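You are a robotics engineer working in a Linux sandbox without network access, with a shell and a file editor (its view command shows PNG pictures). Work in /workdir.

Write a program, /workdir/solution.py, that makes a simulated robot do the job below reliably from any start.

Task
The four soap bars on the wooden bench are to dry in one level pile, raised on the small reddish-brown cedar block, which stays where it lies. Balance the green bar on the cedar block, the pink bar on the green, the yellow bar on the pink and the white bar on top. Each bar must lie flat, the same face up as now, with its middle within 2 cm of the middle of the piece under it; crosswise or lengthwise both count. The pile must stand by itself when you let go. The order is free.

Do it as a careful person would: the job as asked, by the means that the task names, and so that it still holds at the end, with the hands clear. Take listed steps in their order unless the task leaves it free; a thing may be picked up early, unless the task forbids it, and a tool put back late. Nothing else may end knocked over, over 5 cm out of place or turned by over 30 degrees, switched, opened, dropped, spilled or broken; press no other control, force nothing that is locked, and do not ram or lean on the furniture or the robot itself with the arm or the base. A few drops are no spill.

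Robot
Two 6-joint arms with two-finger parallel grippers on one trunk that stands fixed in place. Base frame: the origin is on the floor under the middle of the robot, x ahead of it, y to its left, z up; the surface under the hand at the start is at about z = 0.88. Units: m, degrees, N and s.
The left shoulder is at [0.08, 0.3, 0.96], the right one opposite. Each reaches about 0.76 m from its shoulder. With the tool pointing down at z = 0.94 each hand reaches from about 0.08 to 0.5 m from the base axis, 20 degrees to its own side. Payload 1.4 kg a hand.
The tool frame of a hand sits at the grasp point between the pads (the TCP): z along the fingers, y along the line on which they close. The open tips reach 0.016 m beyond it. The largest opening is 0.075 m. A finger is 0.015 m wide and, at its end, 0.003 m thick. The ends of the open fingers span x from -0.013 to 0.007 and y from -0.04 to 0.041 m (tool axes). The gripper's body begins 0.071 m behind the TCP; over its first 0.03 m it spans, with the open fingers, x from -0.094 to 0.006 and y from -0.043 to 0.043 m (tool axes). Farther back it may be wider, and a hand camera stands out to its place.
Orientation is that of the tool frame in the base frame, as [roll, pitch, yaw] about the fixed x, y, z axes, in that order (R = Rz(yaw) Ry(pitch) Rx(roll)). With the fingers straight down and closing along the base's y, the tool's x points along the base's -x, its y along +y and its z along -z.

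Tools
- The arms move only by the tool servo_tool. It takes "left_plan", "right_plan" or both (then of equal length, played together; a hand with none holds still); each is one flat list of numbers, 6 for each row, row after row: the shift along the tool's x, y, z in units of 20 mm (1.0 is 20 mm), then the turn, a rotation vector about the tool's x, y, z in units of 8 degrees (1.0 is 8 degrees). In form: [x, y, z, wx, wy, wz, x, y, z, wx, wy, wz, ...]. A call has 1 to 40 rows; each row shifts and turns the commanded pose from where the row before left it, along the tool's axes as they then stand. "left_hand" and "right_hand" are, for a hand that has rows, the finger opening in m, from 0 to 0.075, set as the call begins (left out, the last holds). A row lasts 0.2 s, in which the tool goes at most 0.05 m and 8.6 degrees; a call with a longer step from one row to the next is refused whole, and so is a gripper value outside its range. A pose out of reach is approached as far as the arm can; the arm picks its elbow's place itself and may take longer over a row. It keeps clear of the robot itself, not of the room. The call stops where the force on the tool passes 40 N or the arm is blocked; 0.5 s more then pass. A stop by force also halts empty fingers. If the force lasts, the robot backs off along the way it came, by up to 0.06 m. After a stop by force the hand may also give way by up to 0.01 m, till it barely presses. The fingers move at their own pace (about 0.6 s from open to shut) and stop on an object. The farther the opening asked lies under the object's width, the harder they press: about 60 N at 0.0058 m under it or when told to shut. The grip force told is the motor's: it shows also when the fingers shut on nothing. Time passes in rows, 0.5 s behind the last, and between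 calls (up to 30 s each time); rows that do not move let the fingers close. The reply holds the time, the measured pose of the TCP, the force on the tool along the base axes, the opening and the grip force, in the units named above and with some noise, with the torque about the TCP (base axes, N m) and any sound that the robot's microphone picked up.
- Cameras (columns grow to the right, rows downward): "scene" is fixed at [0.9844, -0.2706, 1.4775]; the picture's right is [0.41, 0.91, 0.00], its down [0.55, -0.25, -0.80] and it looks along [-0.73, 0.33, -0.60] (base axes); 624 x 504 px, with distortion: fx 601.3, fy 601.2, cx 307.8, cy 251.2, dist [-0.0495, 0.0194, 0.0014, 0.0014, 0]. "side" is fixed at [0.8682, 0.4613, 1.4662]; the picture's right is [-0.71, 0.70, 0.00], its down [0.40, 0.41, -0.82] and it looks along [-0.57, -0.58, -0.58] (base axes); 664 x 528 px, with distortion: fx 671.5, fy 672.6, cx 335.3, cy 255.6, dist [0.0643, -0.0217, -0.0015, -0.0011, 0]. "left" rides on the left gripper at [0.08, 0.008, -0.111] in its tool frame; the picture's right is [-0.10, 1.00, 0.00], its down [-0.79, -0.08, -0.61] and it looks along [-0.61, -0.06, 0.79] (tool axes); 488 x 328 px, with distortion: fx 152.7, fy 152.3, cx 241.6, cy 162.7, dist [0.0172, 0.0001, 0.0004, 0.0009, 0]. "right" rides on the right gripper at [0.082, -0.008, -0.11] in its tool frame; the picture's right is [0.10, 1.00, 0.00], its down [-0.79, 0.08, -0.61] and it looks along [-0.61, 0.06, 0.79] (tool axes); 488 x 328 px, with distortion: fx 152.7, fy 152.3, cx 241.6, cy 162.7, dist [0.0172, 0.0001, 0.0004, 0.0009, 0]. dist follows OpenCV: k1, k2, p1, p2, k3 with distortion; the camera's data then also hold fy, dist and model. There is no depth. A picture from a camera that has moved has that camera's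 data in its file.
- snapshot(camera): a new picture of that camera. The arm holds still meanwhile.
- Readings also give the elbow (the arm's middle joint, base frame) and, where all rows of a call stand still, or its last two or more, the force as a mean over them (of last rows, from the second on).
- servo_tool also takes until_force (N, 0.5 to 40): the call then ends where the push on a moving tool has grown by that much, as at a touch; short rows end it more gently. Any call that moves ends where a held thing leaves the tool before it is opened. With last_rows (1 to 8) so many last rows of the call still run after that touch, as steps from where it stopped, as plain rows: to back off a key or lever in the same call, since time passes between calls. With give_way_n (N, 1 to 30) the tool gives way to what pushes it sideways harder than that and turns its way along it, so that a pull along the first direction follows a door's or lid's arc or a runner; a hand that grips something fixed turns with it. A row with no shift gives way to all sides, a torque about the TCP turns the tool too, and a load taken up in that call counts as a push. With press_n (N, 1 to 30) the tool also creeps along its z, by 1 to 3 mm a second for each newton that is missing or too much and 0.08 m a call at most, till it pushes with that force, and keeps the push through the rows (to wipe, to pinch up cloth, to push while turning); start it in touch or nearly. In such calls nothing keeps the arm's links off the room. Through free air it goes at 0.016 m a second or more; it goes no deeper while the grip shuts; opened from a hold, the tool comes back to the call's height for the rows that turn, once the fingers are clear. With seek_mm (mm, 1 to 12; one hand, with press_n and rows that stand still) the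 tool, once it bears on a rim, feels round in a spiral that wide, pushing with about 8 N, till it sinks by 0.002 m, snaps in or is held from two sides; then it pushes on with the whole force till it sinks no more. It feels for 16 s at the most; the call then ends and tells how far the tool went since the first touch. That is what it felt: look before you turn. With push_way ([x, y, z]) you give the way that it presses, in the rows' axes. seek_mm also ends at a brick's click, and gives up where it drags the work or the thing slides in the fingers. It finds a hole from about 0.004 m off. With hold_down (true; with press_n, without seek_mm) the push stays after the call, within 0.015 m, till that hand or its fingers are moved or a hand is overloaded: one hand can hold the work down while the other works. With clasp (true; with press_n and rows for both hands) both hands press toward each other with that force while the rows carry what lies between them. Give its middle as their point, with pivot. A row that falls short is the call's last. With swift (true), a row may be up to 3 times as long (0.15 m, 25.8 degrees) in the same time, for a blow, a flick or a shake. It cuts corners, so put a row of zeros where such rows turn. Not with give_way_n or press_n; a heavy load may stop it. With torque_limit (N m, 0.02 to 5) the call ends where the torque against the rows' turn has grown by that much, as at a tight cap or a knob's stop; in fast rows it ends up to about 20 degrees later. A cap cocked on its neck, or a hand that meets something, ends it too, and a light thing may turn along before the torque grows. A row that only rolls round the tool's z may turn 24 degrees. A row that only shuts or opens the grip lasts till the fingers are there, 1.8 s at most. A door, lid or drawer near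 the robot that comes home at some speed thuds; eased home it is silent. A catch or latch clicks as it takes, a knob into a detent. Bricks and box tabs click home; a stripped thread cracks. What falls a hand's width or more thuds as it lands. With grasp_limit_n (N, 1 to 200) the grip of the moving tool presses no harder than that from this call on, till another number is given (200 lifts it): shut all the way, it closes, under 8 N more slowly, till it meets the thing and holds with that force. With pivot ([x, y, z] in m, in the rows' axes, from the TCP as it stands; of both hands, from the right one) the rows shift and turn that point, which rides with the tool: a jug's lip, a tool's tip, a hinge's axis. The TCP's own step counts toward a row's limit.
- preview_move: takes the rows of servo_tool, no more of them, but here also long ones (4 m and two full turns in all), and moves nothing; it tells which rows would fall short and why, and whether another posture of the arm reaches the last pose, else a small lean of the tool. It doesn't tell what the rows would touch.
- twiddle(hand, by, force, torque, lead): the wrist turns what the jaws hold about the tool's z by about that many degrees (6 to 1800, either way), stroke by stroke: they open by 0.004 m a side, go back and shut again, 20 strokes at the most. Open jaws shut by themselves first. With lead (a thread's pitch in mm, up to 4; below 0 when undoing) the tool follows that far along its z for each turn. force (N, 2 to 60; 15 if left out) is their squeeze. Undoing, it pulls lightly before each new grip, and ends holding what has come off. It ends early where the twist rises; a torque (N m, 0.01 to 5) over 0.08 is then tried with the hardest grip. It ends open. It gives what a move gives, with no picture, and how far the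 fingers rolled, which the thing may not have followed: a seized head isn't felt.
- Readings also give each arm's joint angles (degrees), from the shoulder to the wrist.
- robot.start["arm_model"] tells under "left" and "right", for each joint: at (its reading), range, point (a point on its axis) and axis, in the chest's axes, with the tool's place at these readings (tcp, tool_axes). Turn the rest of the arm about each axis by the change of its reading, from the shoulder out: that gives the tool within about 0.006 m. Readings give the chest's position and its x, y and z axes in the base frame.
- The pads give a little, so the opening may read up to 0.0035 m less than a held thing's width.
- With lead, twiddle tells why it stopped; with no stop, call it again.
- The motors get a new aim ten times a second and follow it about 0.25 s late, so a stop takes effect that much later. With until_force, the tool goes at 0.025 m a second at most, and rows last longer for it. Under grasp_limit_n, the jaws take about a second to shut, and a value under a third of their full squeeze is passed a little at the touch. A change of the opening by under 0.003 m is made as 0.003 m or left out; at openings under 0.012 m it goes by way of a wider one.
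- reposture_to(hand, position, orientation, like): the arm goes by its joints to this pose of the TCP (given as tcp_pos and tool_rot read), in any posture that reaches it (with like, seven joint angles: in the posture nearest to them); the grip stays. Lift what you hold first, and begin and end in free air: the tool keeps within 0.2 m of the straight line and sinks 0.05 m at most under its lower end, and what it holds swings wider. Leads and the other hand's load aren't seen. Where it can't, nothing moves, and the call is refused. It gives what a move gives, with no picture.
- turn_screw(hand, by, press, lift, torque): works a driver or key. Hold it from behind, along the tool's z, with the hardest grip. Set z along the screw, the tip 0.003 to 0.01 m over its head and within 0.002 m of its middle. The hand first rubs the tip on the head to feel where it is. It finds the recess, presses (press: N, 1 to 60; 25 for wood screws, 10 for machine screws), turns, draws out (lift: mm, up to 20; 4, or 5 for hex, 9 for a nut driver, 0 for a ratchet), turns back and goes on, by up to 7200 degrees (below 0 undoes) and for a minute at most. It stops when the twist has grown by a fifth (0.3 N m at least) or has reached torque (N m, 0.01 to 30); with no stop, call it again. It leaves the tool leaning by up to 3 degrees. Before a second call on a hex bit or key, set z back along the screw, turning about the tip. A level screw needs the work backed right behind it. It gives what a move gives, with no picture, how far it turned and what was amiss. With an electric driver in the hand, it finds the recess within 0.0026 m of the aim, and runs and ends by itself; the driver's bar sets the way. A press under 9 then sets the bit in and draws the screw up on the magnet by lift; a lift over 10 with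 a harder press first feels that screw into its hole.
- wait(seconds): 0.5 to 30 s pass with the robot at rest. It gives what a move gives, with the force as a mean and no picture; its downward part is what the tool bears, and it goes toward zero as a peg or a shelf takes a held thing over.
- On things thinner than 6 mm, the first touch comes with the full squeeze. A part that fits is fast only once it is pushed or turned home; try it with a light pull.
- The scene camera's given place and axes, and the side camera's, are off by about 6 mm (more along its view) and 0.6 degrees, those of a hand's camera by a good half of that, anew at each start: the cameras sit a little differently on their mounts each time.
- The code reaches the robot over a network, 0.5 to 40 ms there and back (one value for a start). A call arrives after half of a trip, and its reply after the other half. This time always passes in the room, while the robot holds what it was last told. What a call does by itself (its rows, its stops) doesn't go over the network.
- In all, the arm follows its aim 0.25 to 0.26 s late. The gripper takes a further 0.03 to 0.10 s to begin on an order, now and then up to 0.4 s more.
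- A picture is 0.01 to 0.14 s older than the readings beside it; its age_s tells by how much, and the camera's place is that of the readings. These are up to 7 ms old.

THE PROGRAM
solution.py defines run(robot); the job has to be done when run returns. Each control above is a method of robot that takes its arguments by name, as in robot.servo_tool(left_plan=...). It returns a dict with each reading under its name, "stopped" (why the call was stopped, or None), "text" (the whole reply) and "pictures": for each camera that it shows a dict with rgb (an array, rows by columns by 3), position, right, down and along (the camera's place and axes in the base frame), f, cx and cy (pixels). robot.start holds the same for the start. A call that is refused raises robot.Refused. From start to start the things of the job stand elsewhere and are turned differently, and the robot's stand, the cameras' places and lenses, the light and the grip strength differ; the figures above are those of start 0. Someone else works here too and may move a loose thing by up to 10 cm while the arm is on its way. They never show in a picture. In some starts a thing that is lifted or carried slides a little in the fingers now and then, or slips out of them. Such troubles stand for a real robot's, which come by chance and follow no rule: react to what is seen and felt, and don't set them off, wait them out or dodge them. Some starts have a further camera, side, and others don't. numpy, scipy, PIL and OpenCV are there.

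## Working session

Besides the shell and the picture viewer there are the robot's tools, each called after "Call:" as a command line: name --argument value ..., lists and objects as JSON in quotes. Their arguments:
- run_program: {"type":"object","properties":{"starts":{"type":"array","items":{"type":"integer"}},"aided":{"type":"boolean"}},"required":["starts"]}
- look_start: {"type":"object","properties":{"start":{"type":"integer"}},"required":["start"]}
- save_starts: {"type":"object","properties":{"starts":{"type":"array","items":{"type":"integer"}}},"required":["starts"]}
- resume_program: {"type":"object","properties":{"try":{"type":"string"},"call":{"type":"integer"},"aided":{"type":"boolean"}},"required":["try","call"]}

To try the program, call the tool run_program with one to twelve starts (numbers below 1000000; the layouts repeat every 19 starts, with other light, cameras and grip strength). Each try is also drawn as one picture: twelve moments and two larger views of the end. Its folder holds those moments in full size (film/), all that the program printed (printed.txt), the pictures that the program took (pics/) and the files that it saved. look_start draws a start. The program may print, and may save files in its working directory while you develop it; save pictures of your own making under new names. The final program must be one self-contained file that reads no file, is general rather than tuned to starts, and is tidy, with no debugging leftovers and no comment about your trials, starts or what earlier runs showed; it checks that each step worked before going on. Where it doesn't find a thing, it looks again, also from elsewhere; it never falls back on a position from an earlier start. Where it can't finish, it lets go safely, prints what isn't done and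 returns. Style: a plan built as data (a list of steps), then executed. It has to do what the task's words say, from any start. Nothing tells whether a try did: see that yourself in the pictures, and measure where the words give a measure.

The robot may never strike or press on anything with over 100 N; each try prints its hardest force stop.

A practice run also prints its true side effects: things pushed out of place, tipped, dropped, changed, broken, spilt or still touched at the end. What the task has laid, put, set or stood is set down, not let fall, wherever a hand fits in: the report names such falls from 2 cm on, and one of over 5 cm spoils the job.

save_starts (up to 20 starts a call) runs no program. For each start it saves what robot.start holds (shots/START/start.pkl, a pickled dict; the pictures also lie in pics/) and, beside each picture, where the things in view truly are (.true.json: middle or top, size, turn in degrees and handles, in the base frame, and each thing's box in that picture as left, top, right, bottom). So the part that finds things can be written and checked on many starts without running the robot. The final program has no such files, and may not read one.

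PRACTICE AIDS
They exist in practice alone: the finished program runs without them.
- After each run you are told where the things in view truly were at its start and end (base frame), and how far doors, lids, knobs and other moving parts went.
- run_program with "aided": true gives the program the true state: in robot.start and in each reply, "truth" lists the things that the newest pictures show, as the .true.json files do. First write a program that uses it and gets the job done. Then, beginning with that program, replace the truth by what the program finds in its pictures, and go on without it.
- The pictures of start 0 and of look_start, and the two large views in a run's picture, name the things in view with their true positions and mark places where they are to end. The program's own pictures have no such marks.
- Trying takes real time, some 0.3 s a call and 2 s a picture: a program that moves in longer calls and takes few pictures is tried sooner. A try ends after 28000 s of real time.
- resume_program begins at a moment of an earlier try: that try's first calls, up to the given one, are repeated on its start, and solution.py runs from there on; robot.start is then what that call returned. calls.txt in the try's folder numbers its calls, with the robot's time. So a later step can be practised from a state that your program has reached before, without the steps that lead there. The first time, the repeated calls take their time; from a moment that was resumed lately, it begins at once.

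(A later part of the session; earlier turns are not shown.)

View /workdir/ov0.png

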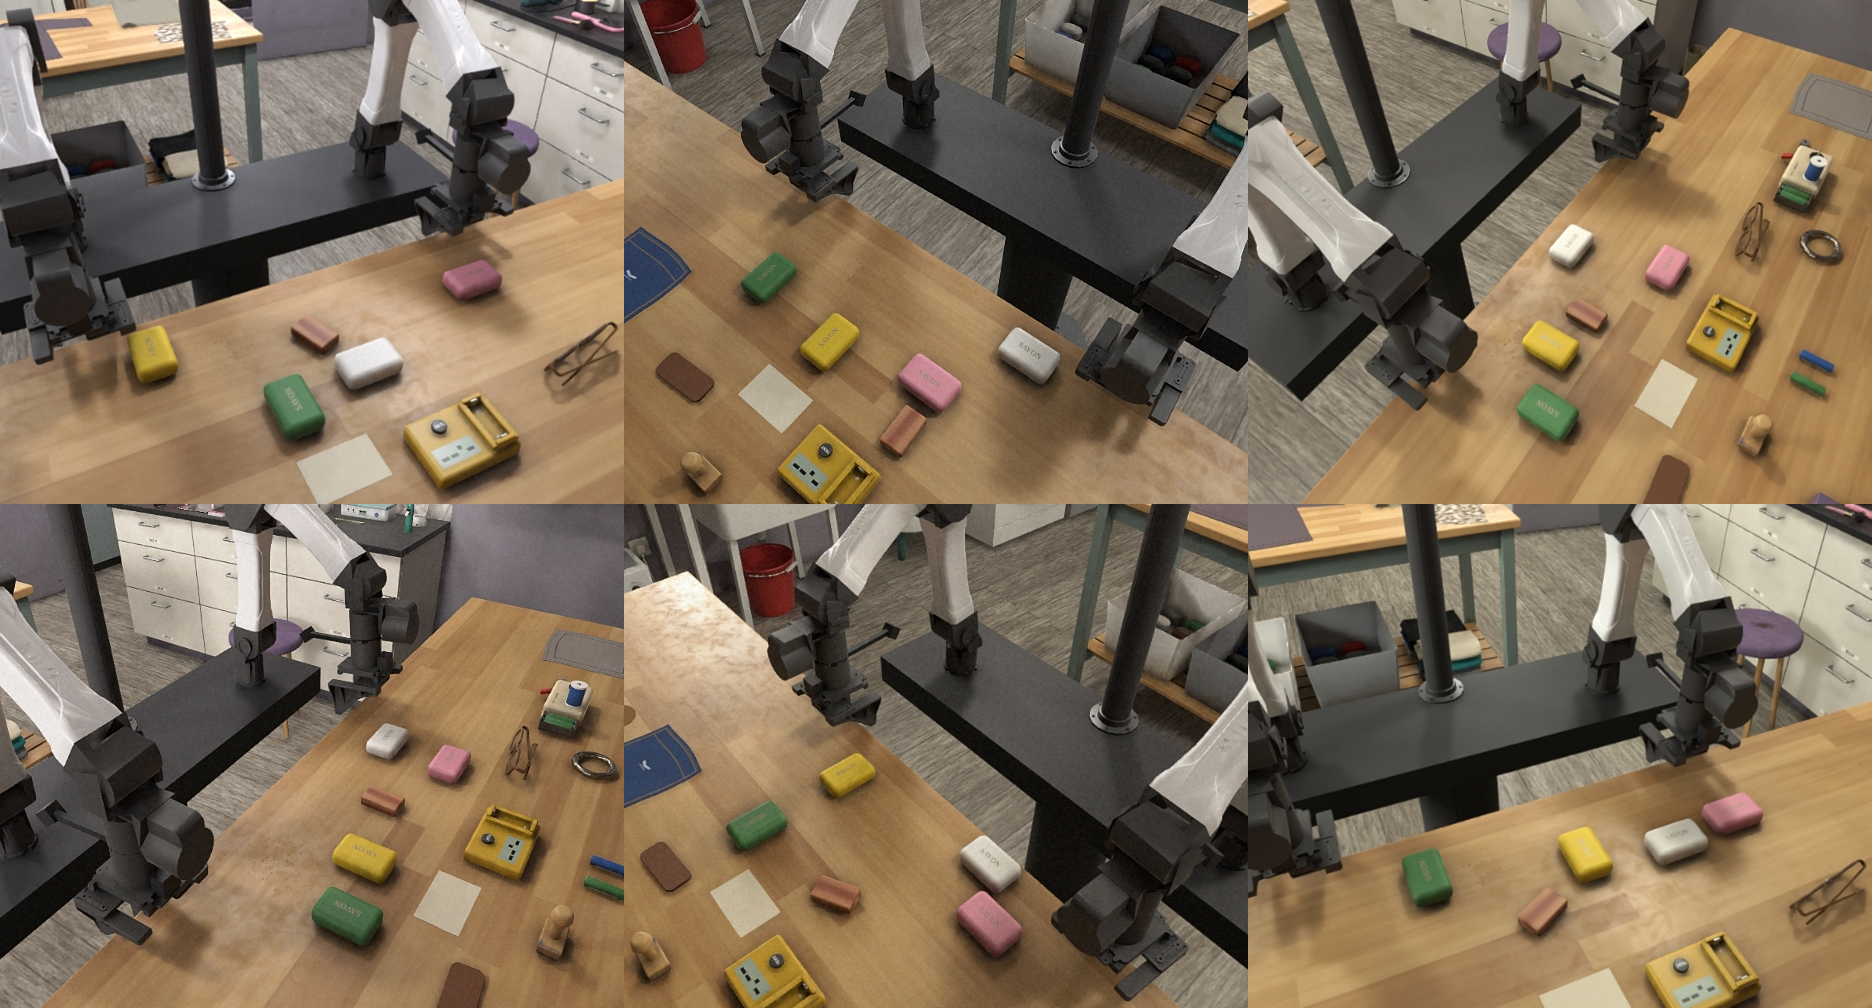

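View /workdir/ov6.png

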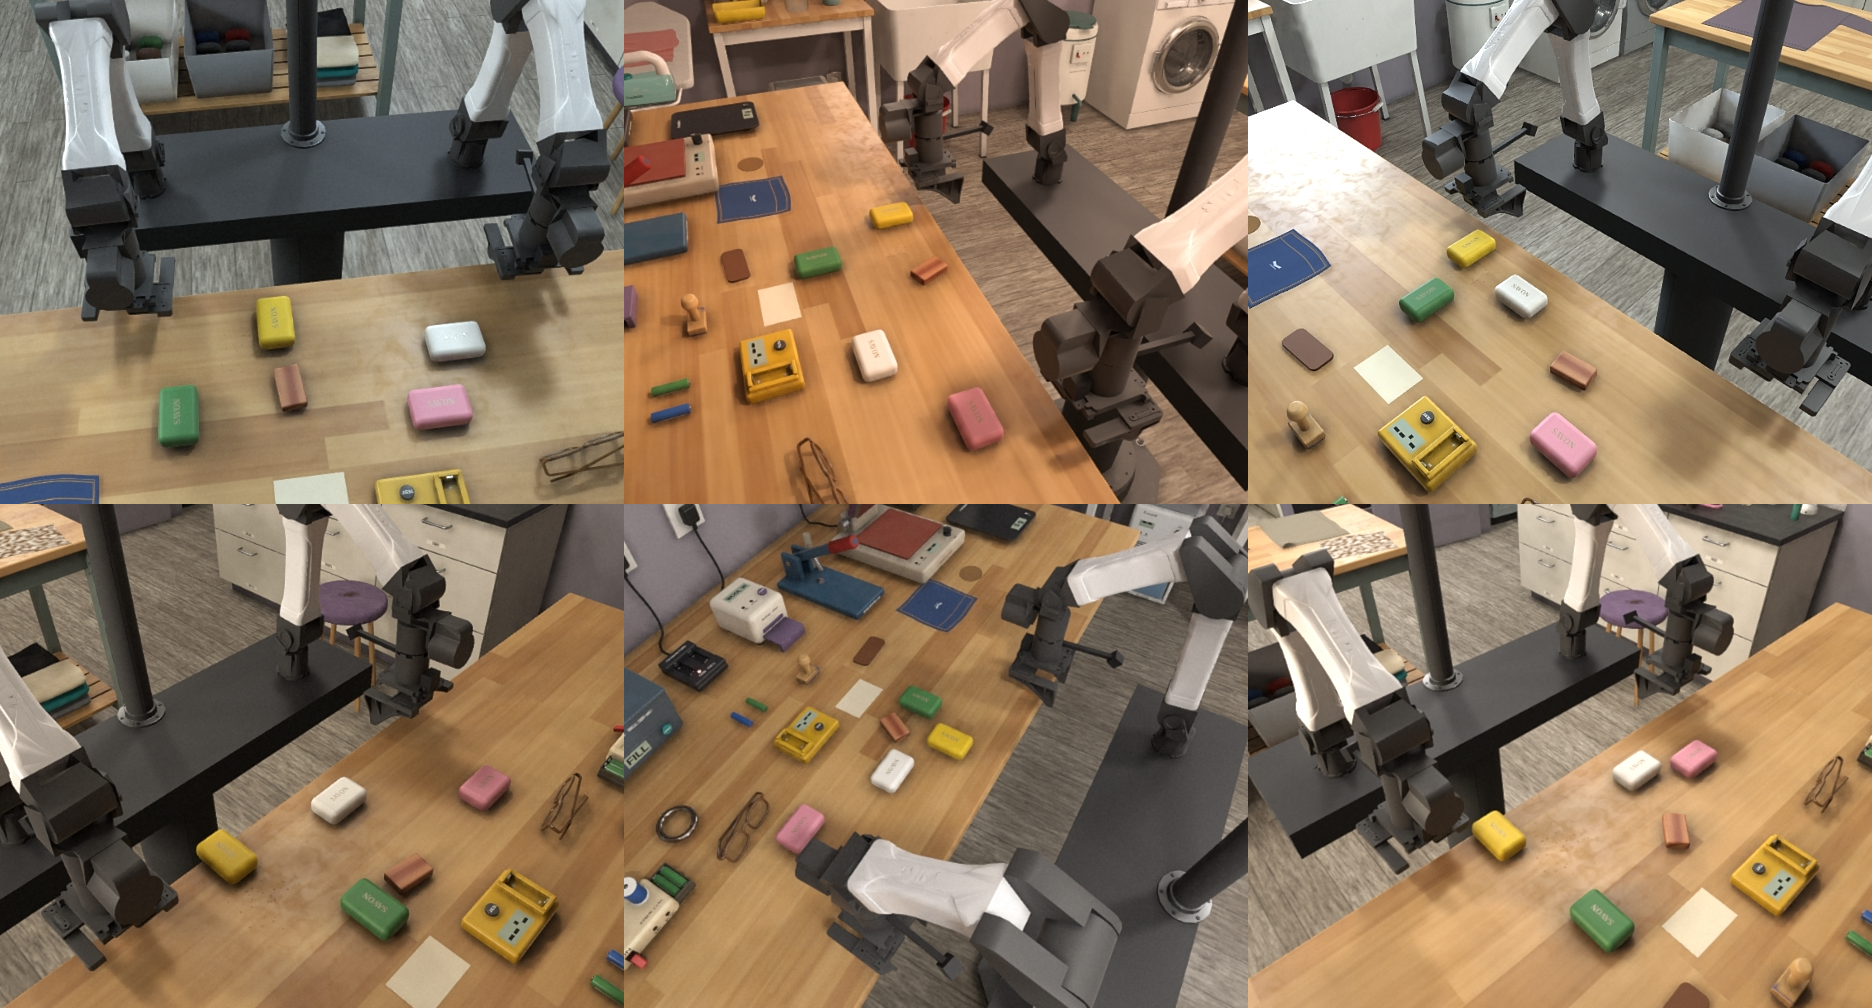

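View /workdir/ov12.png

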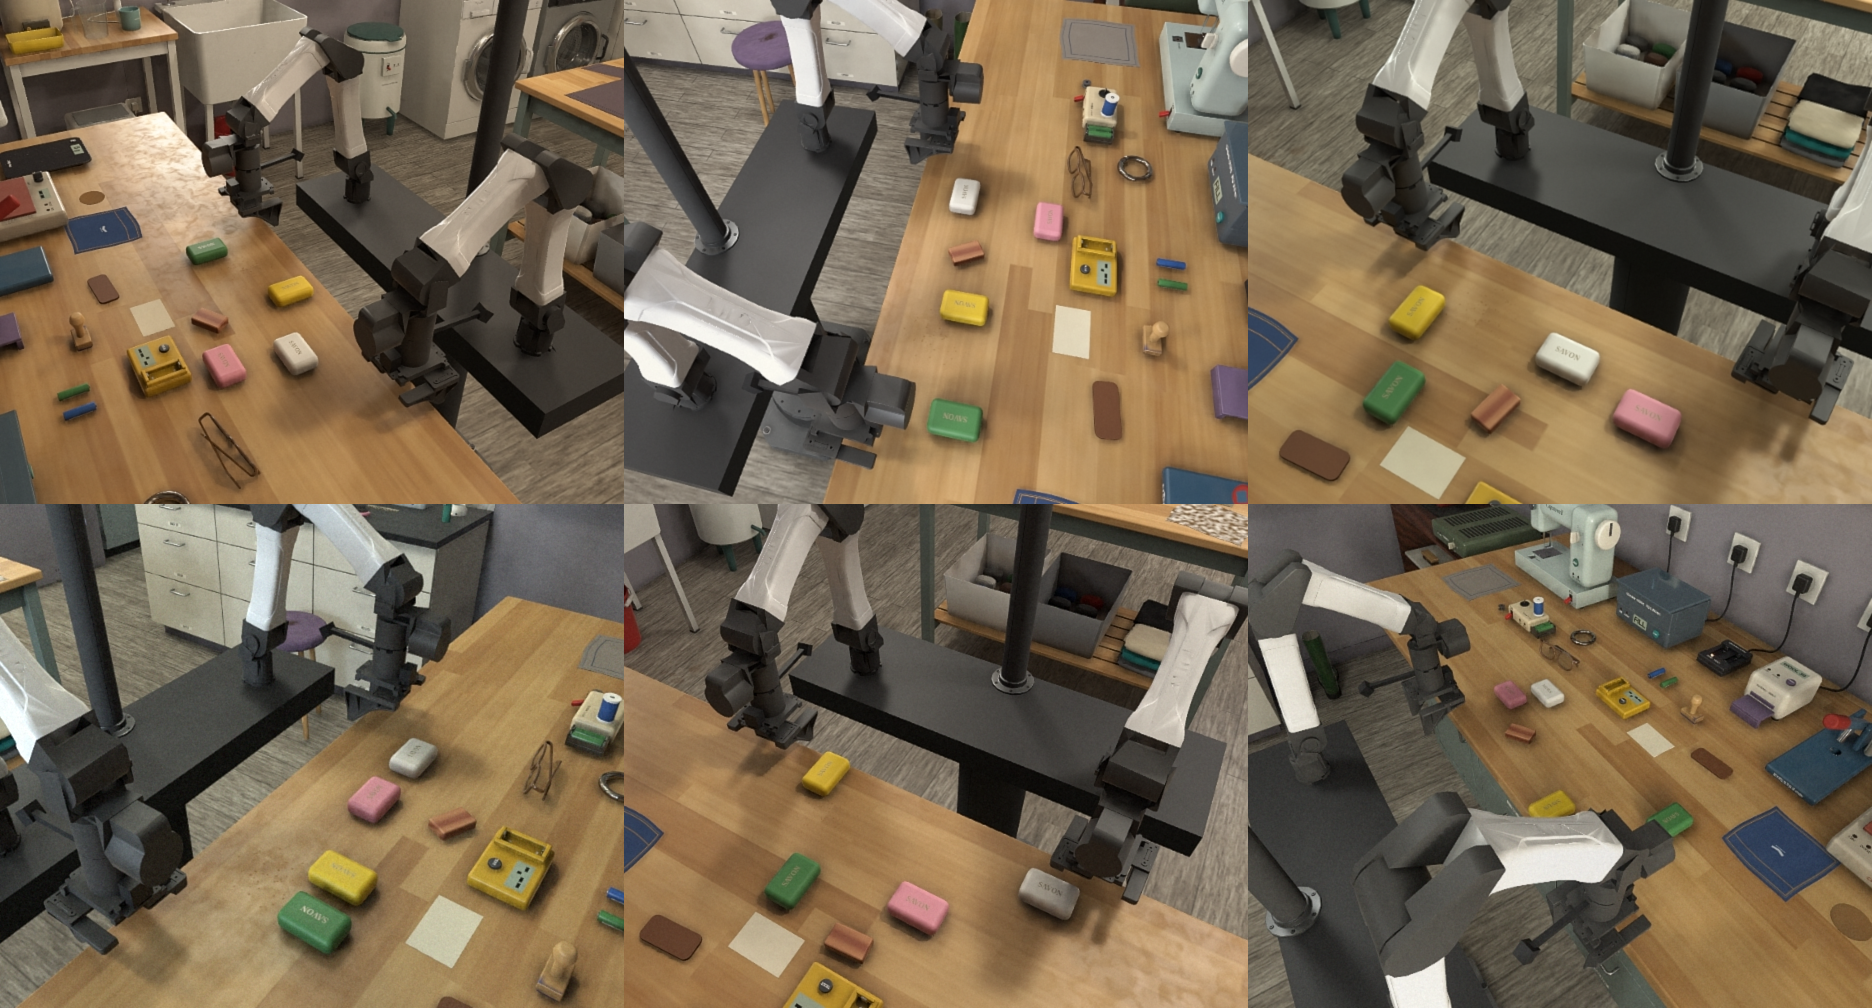

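```bash
cd /workdir; cat > kin.py <<'E'
import numpy as np, pickle, json
from scipy.spatial.transform import Rotation as Rot
def fk(m,q):
    R=np.eye(3);p=np.zeros(3)
    pts=[]
    for at,pt,ax,a in zip(m['at'],m['point'],m['axis'],q):
        pt=np.array(pt);ax=np.array(ax)
        pts.append(R@pt+p)
        if np.linalg.norm(ax)<.5: continue
        Rj=Rot.from_rotvec(ax/np.linalg.norm(ax)*np.radians(a-at)).as_matrix()
        p=p+R@(pt-Rj@pt);R=R@Rj
    return R@np.array(m['tcp'])+p, R@np.array(m['tool_axes']).T, pts
if __name__=='__main__':
    np.set_printoptions(precision=4,suppress=True)
    for s in (0,9):
      d=pickle.load(open(f'shots/{s}/start.pkl','rb'))
      for h in('left','right'):
        m=d['arm_model'][h]
        p,R,pts=fk(m,[0,0,0,90,90,90,0]);print(h,p,R.round(3).tolist(),np.array(pts).round(4).tolist())
        p,R,pts=fk(m,[0,0,0,0,0,90,0]);print(h,p,R.round(3).tolist(),np.array(pts).round(4).tolist())
E
python3 kin.py
```

```text
left [0.281  0.3    0.0837] [[-1.0, 0.0, -0.0], [0.0, 1.0, -0.0], [0.0, -0.0, -1.0]] [[0.06, 0.3, -0.0409], [0.08, 0.3, 0.0], [0.08, 0.3, 0.0], [0.08, 0.3, 0.264], [0.3251, 0.2999, 0.324], [0.3645, 0.3, 0.25], [0.325, 0.3, 0.2147]]
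left [0.0641 0.3    0.7493] [[1.0, -0.0, 0.0], [-0.0, 1.0, -0.0], [-0.0, 0.0, 1.0]] [[0.06, 0.3, -0.0409], [0.08, 0.3, 0.0], [0.08, 0.3, 0.0], [0.08, 0.3, 0.264], [0.02, 0.2999, 0.5091], [-0.0194, 0.3, 0.583], [0.0201, 0.3, 0.6184]]
right [ 0.281  -0.3     0.0836] [[-1.0, 0.0, -0.0], [0.0, 1.0, -0.0], [0.0, -0.0, -1.0]] [[0.06, -0.3, -0.0409], [0.08, -0.3, 0.0], [0.08, -0.3, 0.0], [0.08, -0.3, 0.2639], [0.325, -0.3, 0.324], [0.3645, -0.3001, 0.2499], [0.325, -0.3, 0.2146]]
right [ 0.064  -0.3     0.7493] [[1.0, 0.0, 0.0], [0.0, 1.0, -0.0], [-0.0, 0.0, 1.0]] [[0.06, -0.3, -0.0409], [0.08, -0.3, 0.0], [0.08, -0.3, 0.0], [0.08, -0.3, 0.2639], [0.02, -0.3, 0.5089], [-0.0195, -0.3, 0.583], [0.02, -0.3, 0.6182]]
left [0.281  0.3    0.0837] [[-1.0, 0.0, 0.0], [0.0, 1.0, -0.0], [0.0, -0.0, -1.0]] [[0.06, 0.3, -0.0409], [0.08, 0.2999, 0.0], [0.08, 0.2999, 0.0], [0.08, 0.3, 0.264], [0.325, 0.3, 0.324], [0.3645, 0.3, 0.25], [0.3249, 0.3, 0.2147]]
left [0.064  0.3    0.7492] [[1.0, -0.0, -0.0], [0.0, 1.0, -0.0], [-0.0, 0.0, 1.0]] [[0.06, 0.3, -0.0409], [0.08, 0.2999, 0.0], [0.08, 0.2999, 0.0], [0.08, 0.3, 0.264], [0.02, 0.2999, 0.5089], [-0.0195, 0.3, 0.583], [0.02, 0.3, 0.6183]]
right [ 0.281  -0.3     0.0837] [[-1.0, -0.0, 0.0], [-0.0, 1.0, -0.0], [0.0, 0.0, -1.0]] [[0.06, -0.3, -0.0409], [0.08, -0.3, -0.0], [0.08, -0.3, -0.0], [0.08, -0.2999, 0.264], [0.325, -0.3, 0.324], [0.3645, -0.3, 0.25], [0.3251, -0.3, 0.2147]]
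right [ 0.0641 -0.3     0.7494] [[1.0, -0.0, -0.0], [-0.0, 1.0, -0.0], [-0.0, -0.0, 1.0]] [[0.06, -0.3, -0.0409], [0.08, -0.3, -0.0], [0.08, -0.3, -0.0], [0.08, -0.2999, 0.264], [0.02, -0.3, 0.5091], [-0.0195, -0.3, 0.5831], [0.02, -0.3, 0.6184]]
```

```bash
cd /workdir; cat > reach.py <<'E'
import numpy as np, pickle, json
from scipy.spatial.transform import Rotation as Rot
L1,L2,E0=0.264,np.hypot(.245,.06),np.degrees(np.arctan2(.06,.245))
def ik(side,p,R):
    W=p-0.1663*R[:,2]-0.044*R[:,0]-np.array([.06,.3*side,.96])
    a=np.arctan2(W[1],W[0]);e=np.array([np.cos(a),np.sin(a),0]);n=np.array([-np.sin(a),np.cos(a),0])
    z=R[:,2];b=np.arcsin(z@n);u=(z-(z@n)*n)/np.cos(b)
    P=W-.074*u-.02*e;d=np.linalg.norm(P)
    c=(d*d-L1*L1-L2*L2)/(2*L1*L2)
    el=np.arccos(np.clip(c,-1,1))
    j2=np.degrees(np.arctan2(P@e,P[2])-np.arctan2(L2*np.sin(el),L1+L2*np.cos(el)))
    j4=np.degrees(el)+E0
    j5=np.degrees(np.arctan2(u@e,u[2]))%360-j2-j4
    x0=np.cross(n,u)
    j7=np.degrees(np.arctan2(np.cross(x0,R[:,0])@z,x0@R[:,0]))
    return d,np.array([np.degrees(a),j2,j4,j5,np.degrees(b),j7])
def rot(yaw,tilt,lean=0):
    return Rot.from_euler('z',yaw,degrees=True).as_matrix()@Rot.from_euler('x',lean,degrees=True).as_matrix()@Rot.from_euler('y',180-tilt,degrees=True).as_matrix()
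def ok(side,p,R,D=.506):
    d,q=ik(side,p,R)
    return d<D and abs(q[3])<85 and abs(q[5])<113 and q[1]<115 and q[2]<170
if __name__=='__main__':
  print(ik(1,np.array([.3076,.3027,.8862]),rot(0,0)))
  for s in range(19):
    t=json.load(open(f'shots/{s}/pics/000_scene.true.json'))['things']
    bars=[o for o in t if o['name']=='soap bar'];blk=[o for o in t if o['name']=='cedar block'][0]
    print(s,'block',blk['centre'][:2],blk['yaw'])
    for k,o in enumerate(bars):
        out=[]
        for side in(1,-1):
            best=None
            for lean in (0,5,-5,10,-10,15,-15,20,-20,25,-25,30,-30):
              for tilt in sorted(range(-20,50,5),key=abs):
                for fl in(0,180):
                    yaw=(o['yaw']+fl+180)%360-180
                    if ok(side,np.array(o['centre'][:2]+[.899]),rot(yaw,tilt,lean)):
                        best=best or (yaw,tilt,lean)
            pl=None
            for tilt in range(0,60,5):
                ys=[y for y in range(-180,180,10) if ok(side,np.array(blk['centre'][:2]+[.915+.026*k+.01]),rot(y,tilt))]
                if ys: pl=(tilt,ys[0],ys[-1]);break
            out.append(f"{'L' if side>0 else 'R'} pick {best} place {pl}")
        print('   ',k,o['centre'][:2],' | '.join(out))
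E
python3 reach.py
```

```text
(np.float64(0.3185837409704335), array([ 5.30501317e-01,  8.24374821e+00,  1.17585979e+02,  5.41702725e+01,
       -6.49667457e-17,  5.30501317e-01]))
0 block [0.461, -0.017] 22.0
    0 [0.563, -0.094] L pick (0.0, 45, -15) place (20, -80, 0) | R pick (0.0, 25, 0) place (0, -80, -80)
    1 [0.464, 0.245] L pick (90.0, 0, 0) place (25, -80, 0) | R pick (90.0, 45, -30) place (20, -20, 90)
    2 [0.406, -0.228] L pick (0.0, 40, -20) place (25, -60, -10) | R pick (0.0, 0, 0) place (20, 10, 60)
    3 [0.542, 0.021] L pick (-90.0, 45, 0) place (30, -70, -10) | R pick (90.0, 40, -5) place (25, 10, 70)
1 block [0.584, 0.098] 3.0
    0 [0.528, -0.224] L pick None place (30, -40, 0) | R pick (0.0, 10, 0) place (55, 10, 60)
    1 [0.511, 0.084] L pick (90.0, 0, 0) place (35, -50, 10) | R pick (90.0, 45, -5) place (55, 20, 50)
    2 [0.55, -0.069] L pick (0.0, 45, 0) place (35, -30, -10) | R pick (0.0, 25, 0) place (55, 30, 40)
    3 [0.391, 0.17] L pick (90.0, 0, 0) place (40, -40, 0) | R pick (90.0, 35, 0) place None
2 block [0.491, -0.081] -180.0
    0 [0.531, -0.251] L pick None place (35, -70, -10) | R pick (0.0, 10, 0) place (0, -90, 140)
    1 [0.558, 0.075] L pick (-90.0, 45, 0) place (35, -50, -30) | R pick (90.0, 45, -15) place (15, -10, 60)
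    2 [0.475, -0.161] L pick (0.0, 45, -10) place (40, -60, -20) | R pick (0.0, 0, 0) place (20, -10, 70)
    3 [0.395, 0.024] L pick (-90.0, 0, 0) place (40, -50, -40) | R pick (90.0, 5, 0) place (25, -10, 70)
3 block [0.501, 0.052] 178.0
    0 [0.56, -0.172] L pick None place (20, -80, 20) | R pick (0.0, 20, 0) place (30, 30, 50)
    1 [0.557, 0.192] L pick (90.0, -15, 0) place (20, -50, -10) | R pick None place (35, 10, 60)
    2 [0.534, -0.074] L pick (0.0, 45, 0) place (25, -60, 0) | R pick (0.0, 20, 0) place (35, 30, 50)
    3 [0.44, 0.198] L pick (90.0, 0, 0) place (30, -60, 10) | R pick (90.0, 45, -10) place (40, 20, 60)
4 block [0.557, -0.001] -61.0
    0 [0.582, -0.171] L pick None place (35, -50, -10) | R pick (0.0, 25, 0) place (35, 10, 50)
    1 [0.431, 0.165] L pick (90.0, 0, 0) place (40, -60, 0) | R pick (90.0, 45, 0) place (35, 30, 30)
    2 [0.422, -0.169] L pick (0.0, 45, -5) place (40, -50, -10) | R pick (0.0, 0, 0) place (40, 10, 50)
    3 [0.366, 0.099] L pick (-90.0, 0, 0) place (45, -60, -10) | R pick (90.0, 15, 0) place (45, 10, 60)
5 block [0.527, -0.023] -62.0
    0 [0.42, -0.145] L pick (0.0, 40, 0) place (30, -40, -30) | R pick (0.0, 0, 0) place (25, 20, 40)
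    1 [0.481, 0.3] L pick (90.0, 0, 0) place (35, -60, -10) | R pick None place (30, 0, 60)
    2 [0.466, 0.065] L pick (0.0, 5, 0) place (40, -60, -10) | R pick (0.0, 30, 0) place (30, 30, 30)
    3 [0.495, 0.193] L pick (90.0, 0, 0) place (40, -50, -20) | R pick (90.0, 45, -20) place (35, 10, 50)
6 block [0.506, -0.085] -174.0
    0 [0.53, -0.237] L pick None place (35, -50, -30) | R pick (0.0, 10, 0) place (15, -10, 60)
    1 [0.562, 0.11] L pick (-90.0, 45, 0) place (40, -60, -20) | R pick (90.0, 45, -20) place (20, -20, 70)
    2 [0.402, -0.096] L pick (0.0, 25, 0) place (40, -50, -30) | R pick (0.0, 0, 0) place (20, 20, 30)
    3 [0.467, 0.157] L pick (90.0, 0, 0) place (45, -60, -20) | R pick (90.0, 45, -5) place (25, 0, 50)
7 block [0.446, -0.057] -156.0
    0 [0.626, -0.142] L pick None place (25, -80, 0) | R pick (0.0, 35, 0) place (0, -80, 150)
    1 [0.496, 0.248] L pick (90.0, 0, 0) place (25, -70, -20) | R pick None place (0, -80, 150)
    2 [0.46, -0.235] L pick (0.0, 40, -30) place (30, -70, -10) | R pick (0.0, 0, 0) place (15, -20, 90)
    3 [0.591, 0.098] L pick (-90.0, 40, 10) place (30, -50, -40) | R pick (90.0, 45, -25) place (15, 20, 40)
8 block [0.522, 0.071] -80.0
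    0 [0.583, -0.192] L pick None place (20, -60, 0) | R pick (0.0, 25, 0) place (40, 10, 70)
    1 [0.62, 0.141] L pick (-90.0, 40, 15) place (25, -60, 10) | R pick None place (40, 20, 60)
    2 [0.452, -0.236] L pick (0.0, 40, -30) place (25, -40, -10) | R pick (0.0, 0, 0) place (45, 10, 70)
    3 [0.474, -0.087] L pick (-90.0, 40, 0) place (30, -50, 0) | R pick (90.0, 0, 0) place (45, 20, 50)
9 block [0.553, 0.024] -101.0
    0 [0.556, -0.054] L pick (0.0, 45, 0) place (30, -40, -20) | R pick (0.0, 30, 0) place (35, 30, 40)
    1 [0.542, 0.236] L pick (90.0, 0, 0) place (35, -50, 0) | R pick None place (40, 10, 50)
    2 [0.355, -0.128] L pick (0.0, 25, 0) place (35, -40, -20) | R pick (0.0, 0, 0) place (40, 30, 40)
    3 [0.396, 0.06] L pick (-90.0, 0, 0) place (40, -50, -10) | R pick (90.0, 15, 0) place (45, 20, 50)
10 block [0.547, -0.041] -26.0
    0 [0.535, -0.12] L pick (0.0, 45, -15) place (40, -60, -10) | R pick (0.0, 15, 0) place (30, 0, 60)
    1 [0.568, 0.228] L pick (-90.0, 15, 5) place (40, -50, -20) | R pick None place (30, 10, 40)
    2 [0.435, -0.063] L pick (0.0, 25, 0) place (45, -60, -10) | R pick (0.0, 0, 0) place (35, 0, 50)
    3 [0.494, 0.049] L pick (90.0, -10, 0) place (45, -50, -20) | R pick (90.0, 35, 0) place (35, 20, 30)
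11 block [0.589, 0.019] 135.0
    0 [0.621, -0.178] L pick None place (40, -50, 0) | R pick (0.0, 30, 0) place (45, 10, 60)
    1 [0.51, 0.169] L pick (90.0, 0, 0) place (40, -40, -20) | R pick (90.0, 45, -20) place (45, 20, 50)
    2 [0.416, -0.192] L pick (0.0, 45, -10) place (45, -50, -10) | R pick (0.0, 0, 0) place (50, 10, 50)
    3 [0.462, 0.072] L pick (-90.0, 0, 0) place (45, -30, -20) | R pick (90.0, 30, 0) place (50, 20, 40)
12 block [0.568, -0.007] 124.0
    0 [0.494, -0.209] L pick (0.0, 40, -30) place (40, -60, 0) | R pick (0.0, 0, 0) place (35, 20, 40)
    1 [0.591, 0.116] L pick (-90.0, 35, 10) place (40, -50, -10) | R pick (90.0, 45, -30) place (40, 10, 50)
    2 [0.401, -0.007] L pick (0.0, 0, 0) place (45, -60, -10) | R pick (0.0, 0, 0) place (40, 20, 40)
    3 [0.472, 0.147] L pick (90.0, 0, 0) place (45, -50, -20) | R pick (90.0, 45, -5) place (45, 10, 50)
13 block [0.454, 0.042] 31.0
    0 [0.49, -0.266] L pick None place (0, -150, 80) | R pick (0.0, 0, 0) place (20, 30, 50)
    1 [0.598, 0.145] L pick (-90.0, 40, 10) place (15, -100, 30) | R pick None place (25, 10, 70)
    2 [0.471, -0.074] L pick (0.0, 35, 0) place (15, -60, -10) | R pick (0.0, 5, 0) place (30, 10, 80)
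    3 [0.428, 0.175] L pick (90.0, 0, 0) place (20, -60, 0) | R pick (90.0, 45, 0) place (30, 30, 60)
14 block [0.554, -0.03] 168.0
    0 [0.6, -0.16] L pick None place (40, -60, -10) | R pick (0.0, 30, 0) place (30, 10, 40)
    1 [0.474, 0.151] L pick (90.0, 0, 0) place (40, -50, -20) | R pick (90.0, 45, -5) place (35, 0, 60)
    2 [0.479, -0.211] L pick (0.0, 45, -25) place (45, -60, -10) | R pick (0.0, 0, 0) place (35, 20, 40)
    3 [0.444, 0.019] L pick (-90.0, 5, 0) place (45, -50, -20) | R pick (90.0, 15, 0) place (40, 10, 50)
15 block [0.586, 0.095] 63.0
    0 [0.528, -0.165] L pick (0.0, 45, -25) place (30, -30, -10) | R pick (0.0, 10, 0) place (50, 40, 40)
    1 [0.471, 0.071] L pick (90.0, -5, 0) place (35, -50, 0) | R pick (90.0, 35, 0) place (55, 20, 50)
    2 [0.517, -0.086] L pick (0.0, 45, 0) place (35, -30, -10) | R pick (0.0, 15, 0) place (55, 30, 40)
    3 [0.47, 0.197] L pick (90.0, 0, 0) place (40, -40, 0) | R pick (90.0, 45, -15) place None
16 block [0.602, 0.029] -85.0
    0 [0.564, -0.097] L pick (0.0, 45, -15) place (40, -40, -10) | R pick (0.0, 25, 0) place (45, 30, 40)
    1 [0.512, 0.088] L pick (90.0, 0, 0) place (45, -50, 0) | R pick (90.0, 45, -5) place (50, 10, 50)
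    2 [0.371, -0.175] L pick (0.0, 45, 0) place (45, -40, -10) | R pick (0.0, 0, 0) place (50, 20, 40)
    3 [0.401, 0.245] L pick (90.0, 0, 0) place (50, -50, 0) | R pick (90.0, 45, -10) place (55, 10, 50)
17 block [0.473, 0.137] -56.0
    0 [0.581, -0.217] L pick None place (0, -130, 90) | R pick (0.0, 20, 0) place (40, 30, 70)
    1 [0.518, 0.262] L pick (90.0, 0, 0) place (0, -130, 90) | R pick None place (40, 40, 50)
    2 [0.416, -0.075] L pick (0.0, 20, 0) place (10, -60, 10) | R pick (0.0, 0, 0) place (45, 30, 70)
    3 [0.595, 0.219] L pick (-90.0, 25, 10) place (15, -60, 10) | R pick None place (45, 50, 50)
18 block [0.471, 0.035] 54.0
    0 [0.5, -0.137] L pick (0.0, 45, -10) place (0, -150, 80) | R pick (0.0, 5, 0) place (25, 0, 70)
    1 [0.572, 0.09] L pick (-90.0, 40, 5) place (20, -90, 20) | R pick (90.0, 45, -20) place (25, 30, 50)
    2 [0.359, -0.064] L pick (0.0, 5, 0) place (20, -60, -10) | R pick (0.0, 0, 0) place (30, 10, 70)
    3 [0.382, 0.276] L pick (90.0, 0, 0) place (25, -70, 0) | R pick (90.0, 45, -20) place (35, 10, 70)
```

```bash
cd /workdir; cat > z.py <<'E'
import cv2,numpy as np
def crop(s,c,x,y,w,k=4):
    im=cv2.imread(f'shots/{s}/pics/000_{c}.png');im=cv2.copyMakeBorder(im,200,200,200,200,0)
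    return cv2.resize(im[200+y-w//2:200+y+w//2,200+x-w//2:200+x+w//2],(600,600),interpolation=cv2.INTER_CUBIC)
a=[crop(0,'side',230,150,180),crop(13,'scene',310,110,160),crop(10,'scene',430,140,160),crop(0,'scene',335,375,150),crop(8,'scene',320,410,150),crop(1,'scene',290,400,130)]
cv2.imwrite('z.png',np.vstack([np.hstack(a[:3]),np.hstack(a[3:])]))
E
python3 z.py
```

```text
(no output)
```

View /workdir/z.png

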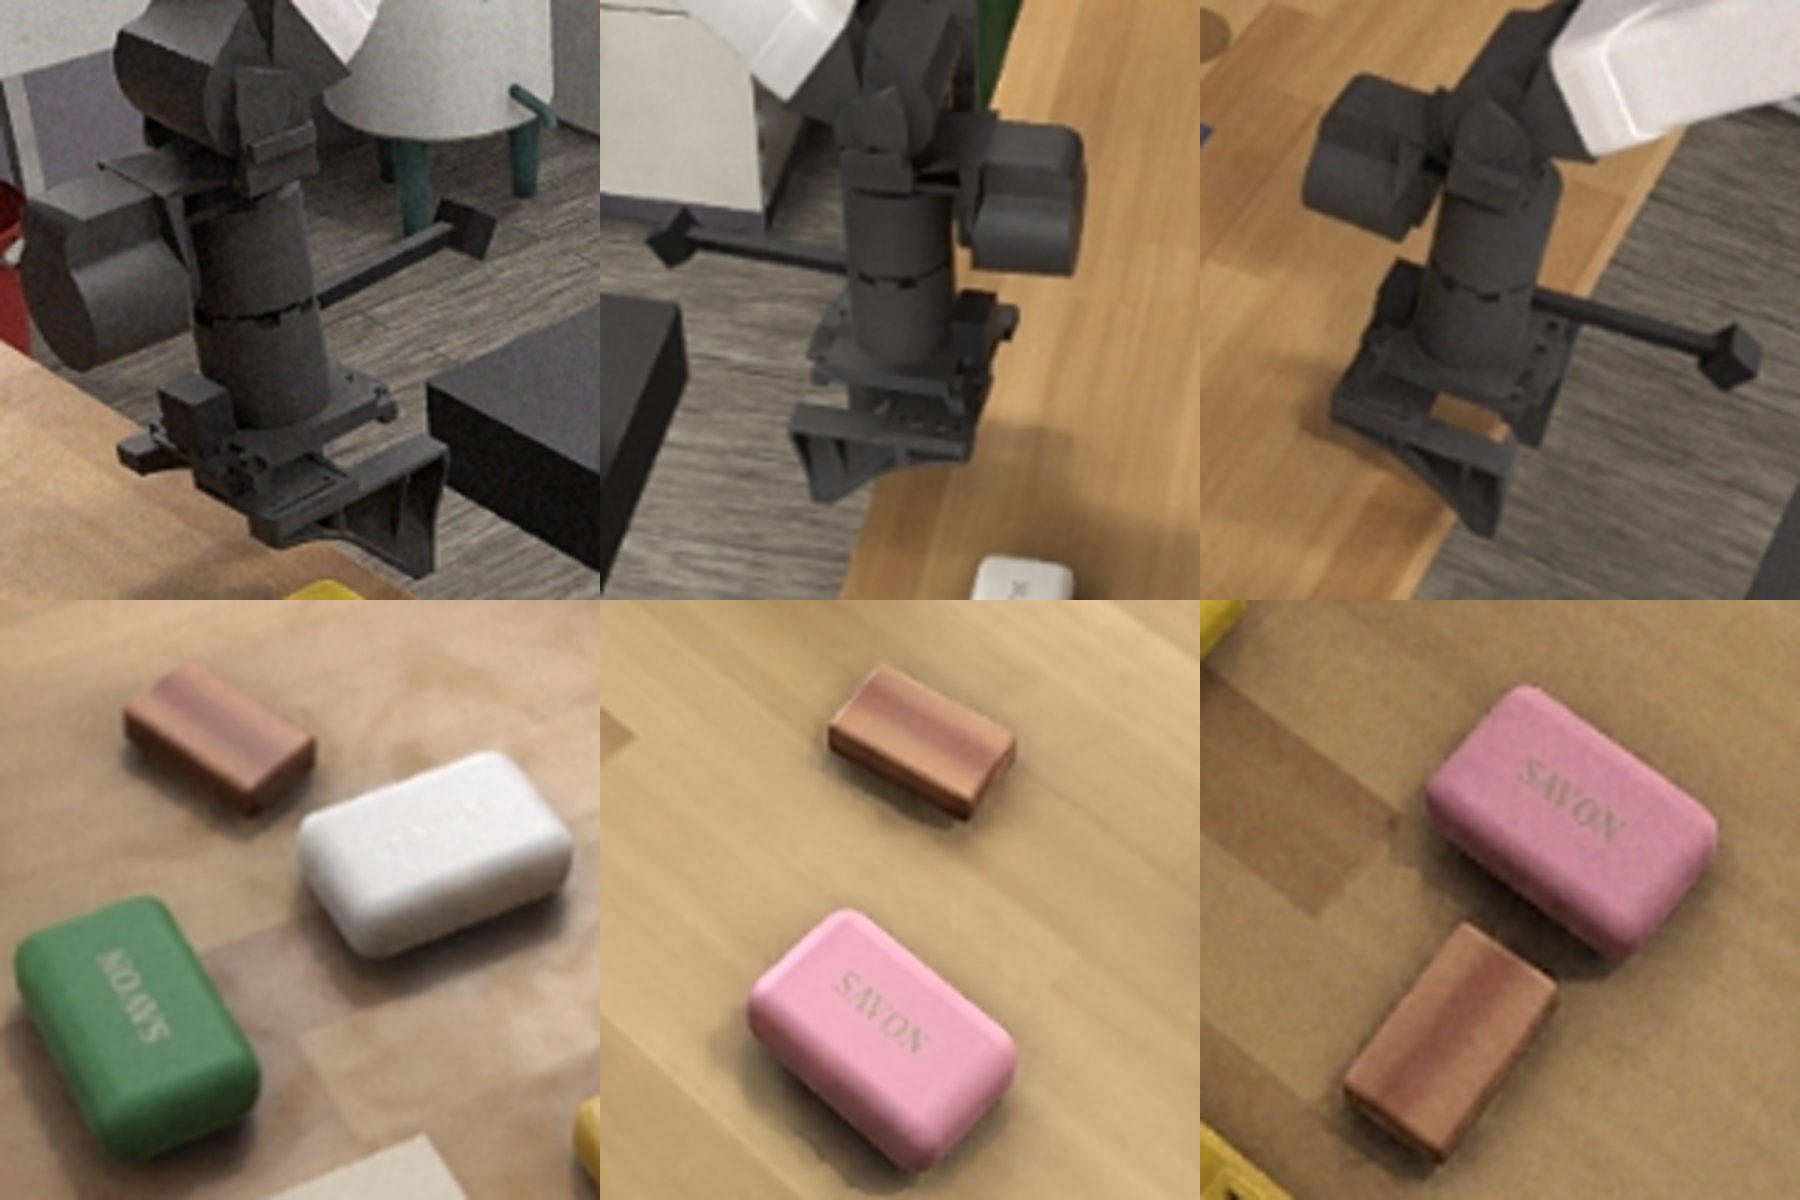

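```bash
cd /workdir; cat > solution.py <<'E'
import numpy as np, pickle, time
from scipy.spatial.transform import Rotation as Rot
def rot(yaw,tilt,lean=0):
    return Rot.from_euler('z',yaw,degrees=True).as_matrix()@Rot.from_euler('x',lean,degrees=True).as_matrix()@Rot.from_euler('y',180-tilt,degrees=True).as_matrix()
def pose(r,h):
    return np.array(r[h+'_tcp_pos']),Rot.from_euler('xyz',r[h+'_tool_rot'],degrees=True).as_matrix()
def rows(p0,R0,p1,R1,step=.025,turn=7,hold=2):
    w=Rot.from_matrix(R0.T@R1).as_rotvec()
    n=int(max(1,np.ceil(np.linalg.norm(p1-p0)/step),np.ceil(np.degrees(np.linalg.norm(w))/turn)))
    out=[];R=R0
    for i in range(n):
        out+=list(R.T@(p1-p0)/n/.02)+list(np.degrees(w)/n/8)
        R=R@Rot.from_rotvec(w/n).as_matrix()
    return [float(v) for v in out]+[0.]*6*hold
def run(robot):
    log=[('start',None,robot.start)]
    print([k for k in dir(robot) if not k.startswith('_')])
    cmd={h:pose(robot.start,h) for h in('left','right')}
    def go(h,p,R,**k):
        p=np.array(p,float)
        t=time.time()
        r=robot.servo_tool(**{h+'_plan':rows(*cmd[h],p,R)},**k)
        cmd[h]=(p,R)
        m=pose(r,h)
        print(h,r['time'],p.round(3),'err',((m[0]-p)*1e3).round(1),np.degrees(Rot.from_matrix(m[1]@R.T).as_rotvec()).round(1),r[h+'_wrist_force'],r[h+'_joint angles'],r['stopped'],list(r['pictures']),round(time.time()-t,1))
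        log.append((h,(p,R),dict(r)))
        return r
    r=go('right',[.31,-.3,1.0],rot(0,0));print(r['text'])
    go('left',[.31,.3,1.0],rot(0,0))
    go('right',[.43,-.22,.98],rot(0,0))
    go('right',[.43,-.22,.94],rot(0,0))
    go('right',[.43,-.1,.98],rot(20,10))
    go('right',[.5,-.094,.98],rot(0,25))
    go('right',[.56,-.094,.96],rot(0,30))
    go('right',[.5,-.094,.94],rot(0,30))
    go('right',[.48,-.02,.98],rot(35,30))
    go('right',[.42,-.05,.97],rot(35,45))
    go('right',[.42,-.0,.98],rot(90,0))
    print(robot.preview_move(right_plan=rows(*cmd['right'],np.array([.6,0,.98]),rot(90,0),hold=0))['text'])
    go('right',[.31,-.3,1.0],rot(0,0))
    go('left',[.46,.26,.97],rot(90,0))
    go('left',[.46,.2,.97],rot(-90,0))
    go('left',[.5,.06,.97],rot(-60,35))
    go('left',[.46,.0,.98],rot(-40,30))
    go('left',[.40,.04,.96],rot(-40,30))
    go('left',[.31,.3,1.0],rot(0,0))
    pickle.dump(log,open('log.pkl','wb'))
E
```

```text
(no output)
```

Call:
run_program --starts '[0]' --aided true

```text
start 0: the program ran to its end; ended at 38 s after 19 calls; force stops 0; side effects: none; picture: runs/002_start0/film.png
truly, at the start (base frame, m): soap bar middle [0.563, -0.094, 0.893], turned -180.0 degrees; cedar block middle [0.461, -0.017, 0.888], turned 22.0 degrees; soap bar middle [0.464, 0.245, 0.893], turned 90.0 degrees; soap bar middle [0.406, -0.228, 0.893], turned -180.0 degrees; soap bar middle [0.542, 0.021, 0.893], turned 90.0 degrees; folded glasses middle [0.657, 0.28, 0.901], turned -80.0 degrees; denim pocket middle [0.664, -0.417, 0.881], its own corners [[0.737, -0.496, 0.881], [0.741, -0.349, 0.881], [0.594, -0.341, 0.883], [0.59, -0.488, 0.881]], 100% lying open; bobbin winder power switch middle [0.639, 0.525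, 0.897], turned to -0.0 degrees (shut 0.0, open 50.0); laundry card middle [0.657, -0.075, 0.88], turned -90.0 degrees; bobbin winder middle [0.687, 0.471, 0.922], turned -90.0 degrees; leather tab middle [0.717, -0.2, 0.882], turned -85.0 degrees; thread spool middle [0.699, 0.455, 0.942], turned 90.0 degrees; iron-on patch middle [0.652, -0.57, 0.881], turned -82.0 degrees; bobbin winder spindle middle [0.692, 0.52, 0.924], turned to -0.0 degrees (shut 0.0, open 360.0); battery tester test button middle [0.669, 0.04, 0.903], slid to -0.0 (shut 0.0, open 0.003); battery tester middle [0.687, 0.06, 0.896], turned -90.0 degrees
truly, at the end (base frame, m): soap bar middle [0.563, -0.094, 0.893], turned -180.0 degrees; cedar block middle [0.461, -0.017, 0.888], turned 22.0 degrees; soap bar middle [0.464, 0.245, 0.893], turned 90.0 degrees; soap bar middle [0.406, -0.228, 0.893], turned -180.0 degrees; soap bar middle [0.542, 0.021, 0.893], turned 90.0 degrees; folded glasses middle [0.657, 0.28, 0.901], turned -80.0 degrees; battery tester test button middle [0.669, 0.04, 0.903], slid to -0.0 (shut 0.0, open 0.003); battery tester middle [0.687, 0.06, 0.896], turned -90.0 degrees; denim pocket middle [0.664, -0.417, 0.881], its own corners [[0.737, -0.496, 0.881], [0.741, -0.349, 0.881], [0.594, -0.341, 0.883], [0.59, -0.488, 0.881]], 100% lying open; laundry card middle [0.657, -0.075, 0.88], turned -90.0 degrees
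truly, parts that move: bobbin winder power switch turns from 0 (shut) to 50 (open) degrees: -0 at the start, -0 to -0 on the way, -0 at the end; bobbin winder spindle turns from 0 (shut) to 360 (open) degrees: -0 at the start, -0 to -0 on the way, -0 at the end; battery tester test button slides from 0 (shut) to 3 (open) mm: -0 at the start, -0 to -0 on the way, -0 at the end; sewing machine power switch turns from 0 (shut) to 50 (open) degrees: -0 at the start, -0 to -0 on the way, -0 at the end
.0, 0.0, 95.5, 80.1, 90.3, -0.2] None [] 2.5
right 6.0 [ 0.43 -0.22  0.98] err [-1.1 -1.2  1.1] [ 0.5 -0.6  0.3] [-5.4, -1.0, -3.0] [10.7, 34.4, 0.0, 59.3, 85.6, 89.7, 10.4] None [] 2.8
right 7.3 [ 0.43 -0.22  0.94] err [-0.6 -1.  -2.1] [0.3 0.4 0.3] [2.5, 1.0, 1.3] [10.7, 34.7, 0.0, 68.9, 76.8, 89.7, 10.5] None [] 2.6
right 9.4 [ 0.43 -0.1   0.98] err [-1.8 -2.   2.5] [ 0.6 -0.3 -0.6] [-4.9, -3.4, -2.5] [27.8, 34.6, 0.0, 57.8, 77.1, 91.0, 8.3] None [] 3.1
right 11.2 [ 0.5   -0.094  0.98 ] err [-3.4  0.8  4.4] [ 0.4 -0.4  0.5] [0.3, -0.6, 0.4] [26.9, 36.7, 0.0, 55.6, 64.5, 100.7, 24.3] None [] 2.4
right 12.7 [ 0.56  -0.094  0.96 ] err [-0.6  2.1  4.9] [ 0.3 -0.5  0. ] [-7.7, -2.8, -2.5] [24.6, 48.7, 0.0, 41.0, 62.0, 101.9, 21.6] None [] 2.8
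right 14.2 [ 0.5   -0.094  0.94 ] err [ 0.6 -1.7 -4.7] [-0.4  0.8  0.2] [4.8, 2.6, -0.3] [27.3, 32.8, 0.0, 74.1, 46.8, 103.2, 23.9] None [] 2.3
right 16.1 [ 0.48 -0.02  0.98] err [ 1.  -3.   2.9] [ 0.2 -0.5 -0.6] [-5.7, -3.6, -2.6] [33.3, 34.6, 0.0, 61.1, 53.7, 89.5, -1.1] None [] 2.6
right 17.7 [ 0.42 -0.05  0.97] err [ 1.8 -2.9 -2.8] [-0.5  0.4 -0.3] [5.3, 3.9, 1.7] [34.3, 7.5, 0.0, 108.1, 20.0, 89.9, -0.4] None [] 2.3
right 20.0 [ 0.42 -0.    0.98] err [10.  -3.6  0.6] [ 11.3  -6.6 -10.7] [-9.2, -6.4, -6.0] [40.9, 48.8, 0.0, 34.0, 84.4, 87.0, -38.0] None [] 3.8
right hand would fall short: row 1, 2, 3, 4, 5, 6, 7, 8 (row 1: joint 4 at its end (1 is at the shoulder); short by 0.019 m and 0.0 degrees; no clear posture reaches the last pose from here)
right 23.5 [ 0.31 -0.3   1.  ] err [-49.8  15.1 -56.5] [ 8.2 -4.6 -9.6] [2.2, -0.2, 0.2] [-3.8, -10.3, 0.0, 122.2, 63.3, 81.9, 6.1] None [] 4.5
left 27.1 [0.46 0.26 0.97] err [-1.7  0.1  1.4] [-0.  -0.2 -0.1] [-4.9, 0.7, -1.5] [-0.6, 28.6, 0.0, 70.7, 80.6, 90.0, 89.3] None [] 5.5
left 29.8 [0.46 0.2  0.97] err [ 3.9 36.9 -0.1] [ -2.2  -1.  107.9] [-5.9, 0.5, -2.5] [6.3, 41.0, 0.0, 50.8, 86.2, 89.9, 24.2] None [] 4.0
left 32.1 [0.5  0.06 0.97] err [ 77.9 254.    4.1] [ -0.4   0.4 106.3] [-6.2, 0.1, -1.2] [3.3, 42.9, 0.0, 49.4, 63.3, 115.5, 44.2] None [] 3.7
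left 32.8 [0.46 0.   0.98] err [138.5 311.5  -0.6] [-1.5 -5.1 91.4] [-7.1, 0.5, -1.9] [3.5, 57.7, 0.0, 20.6, 79.0, 116.6, 50.0] None [] 1.3
left 34.3 [0.4  0.04 0.96] err [159.  211.1 -18.3] [ 0.4 -3.4 91.5] [11.0, -3.2, 2.2] [11.1, 43.6, 0.0, 54.6, 65.2, 119.1, 58.2] None [] 2.3
left 37.7 [0.31 0.3  1.  ] err [  -8.7 -146.9  -31.4] [-0.  -4.8 91.7] [2.6, 0.1, 1.5] [25.8, -3.6, 0.0, 110.3, 72.0, 94.0, 117.5] None [] 4.9
```

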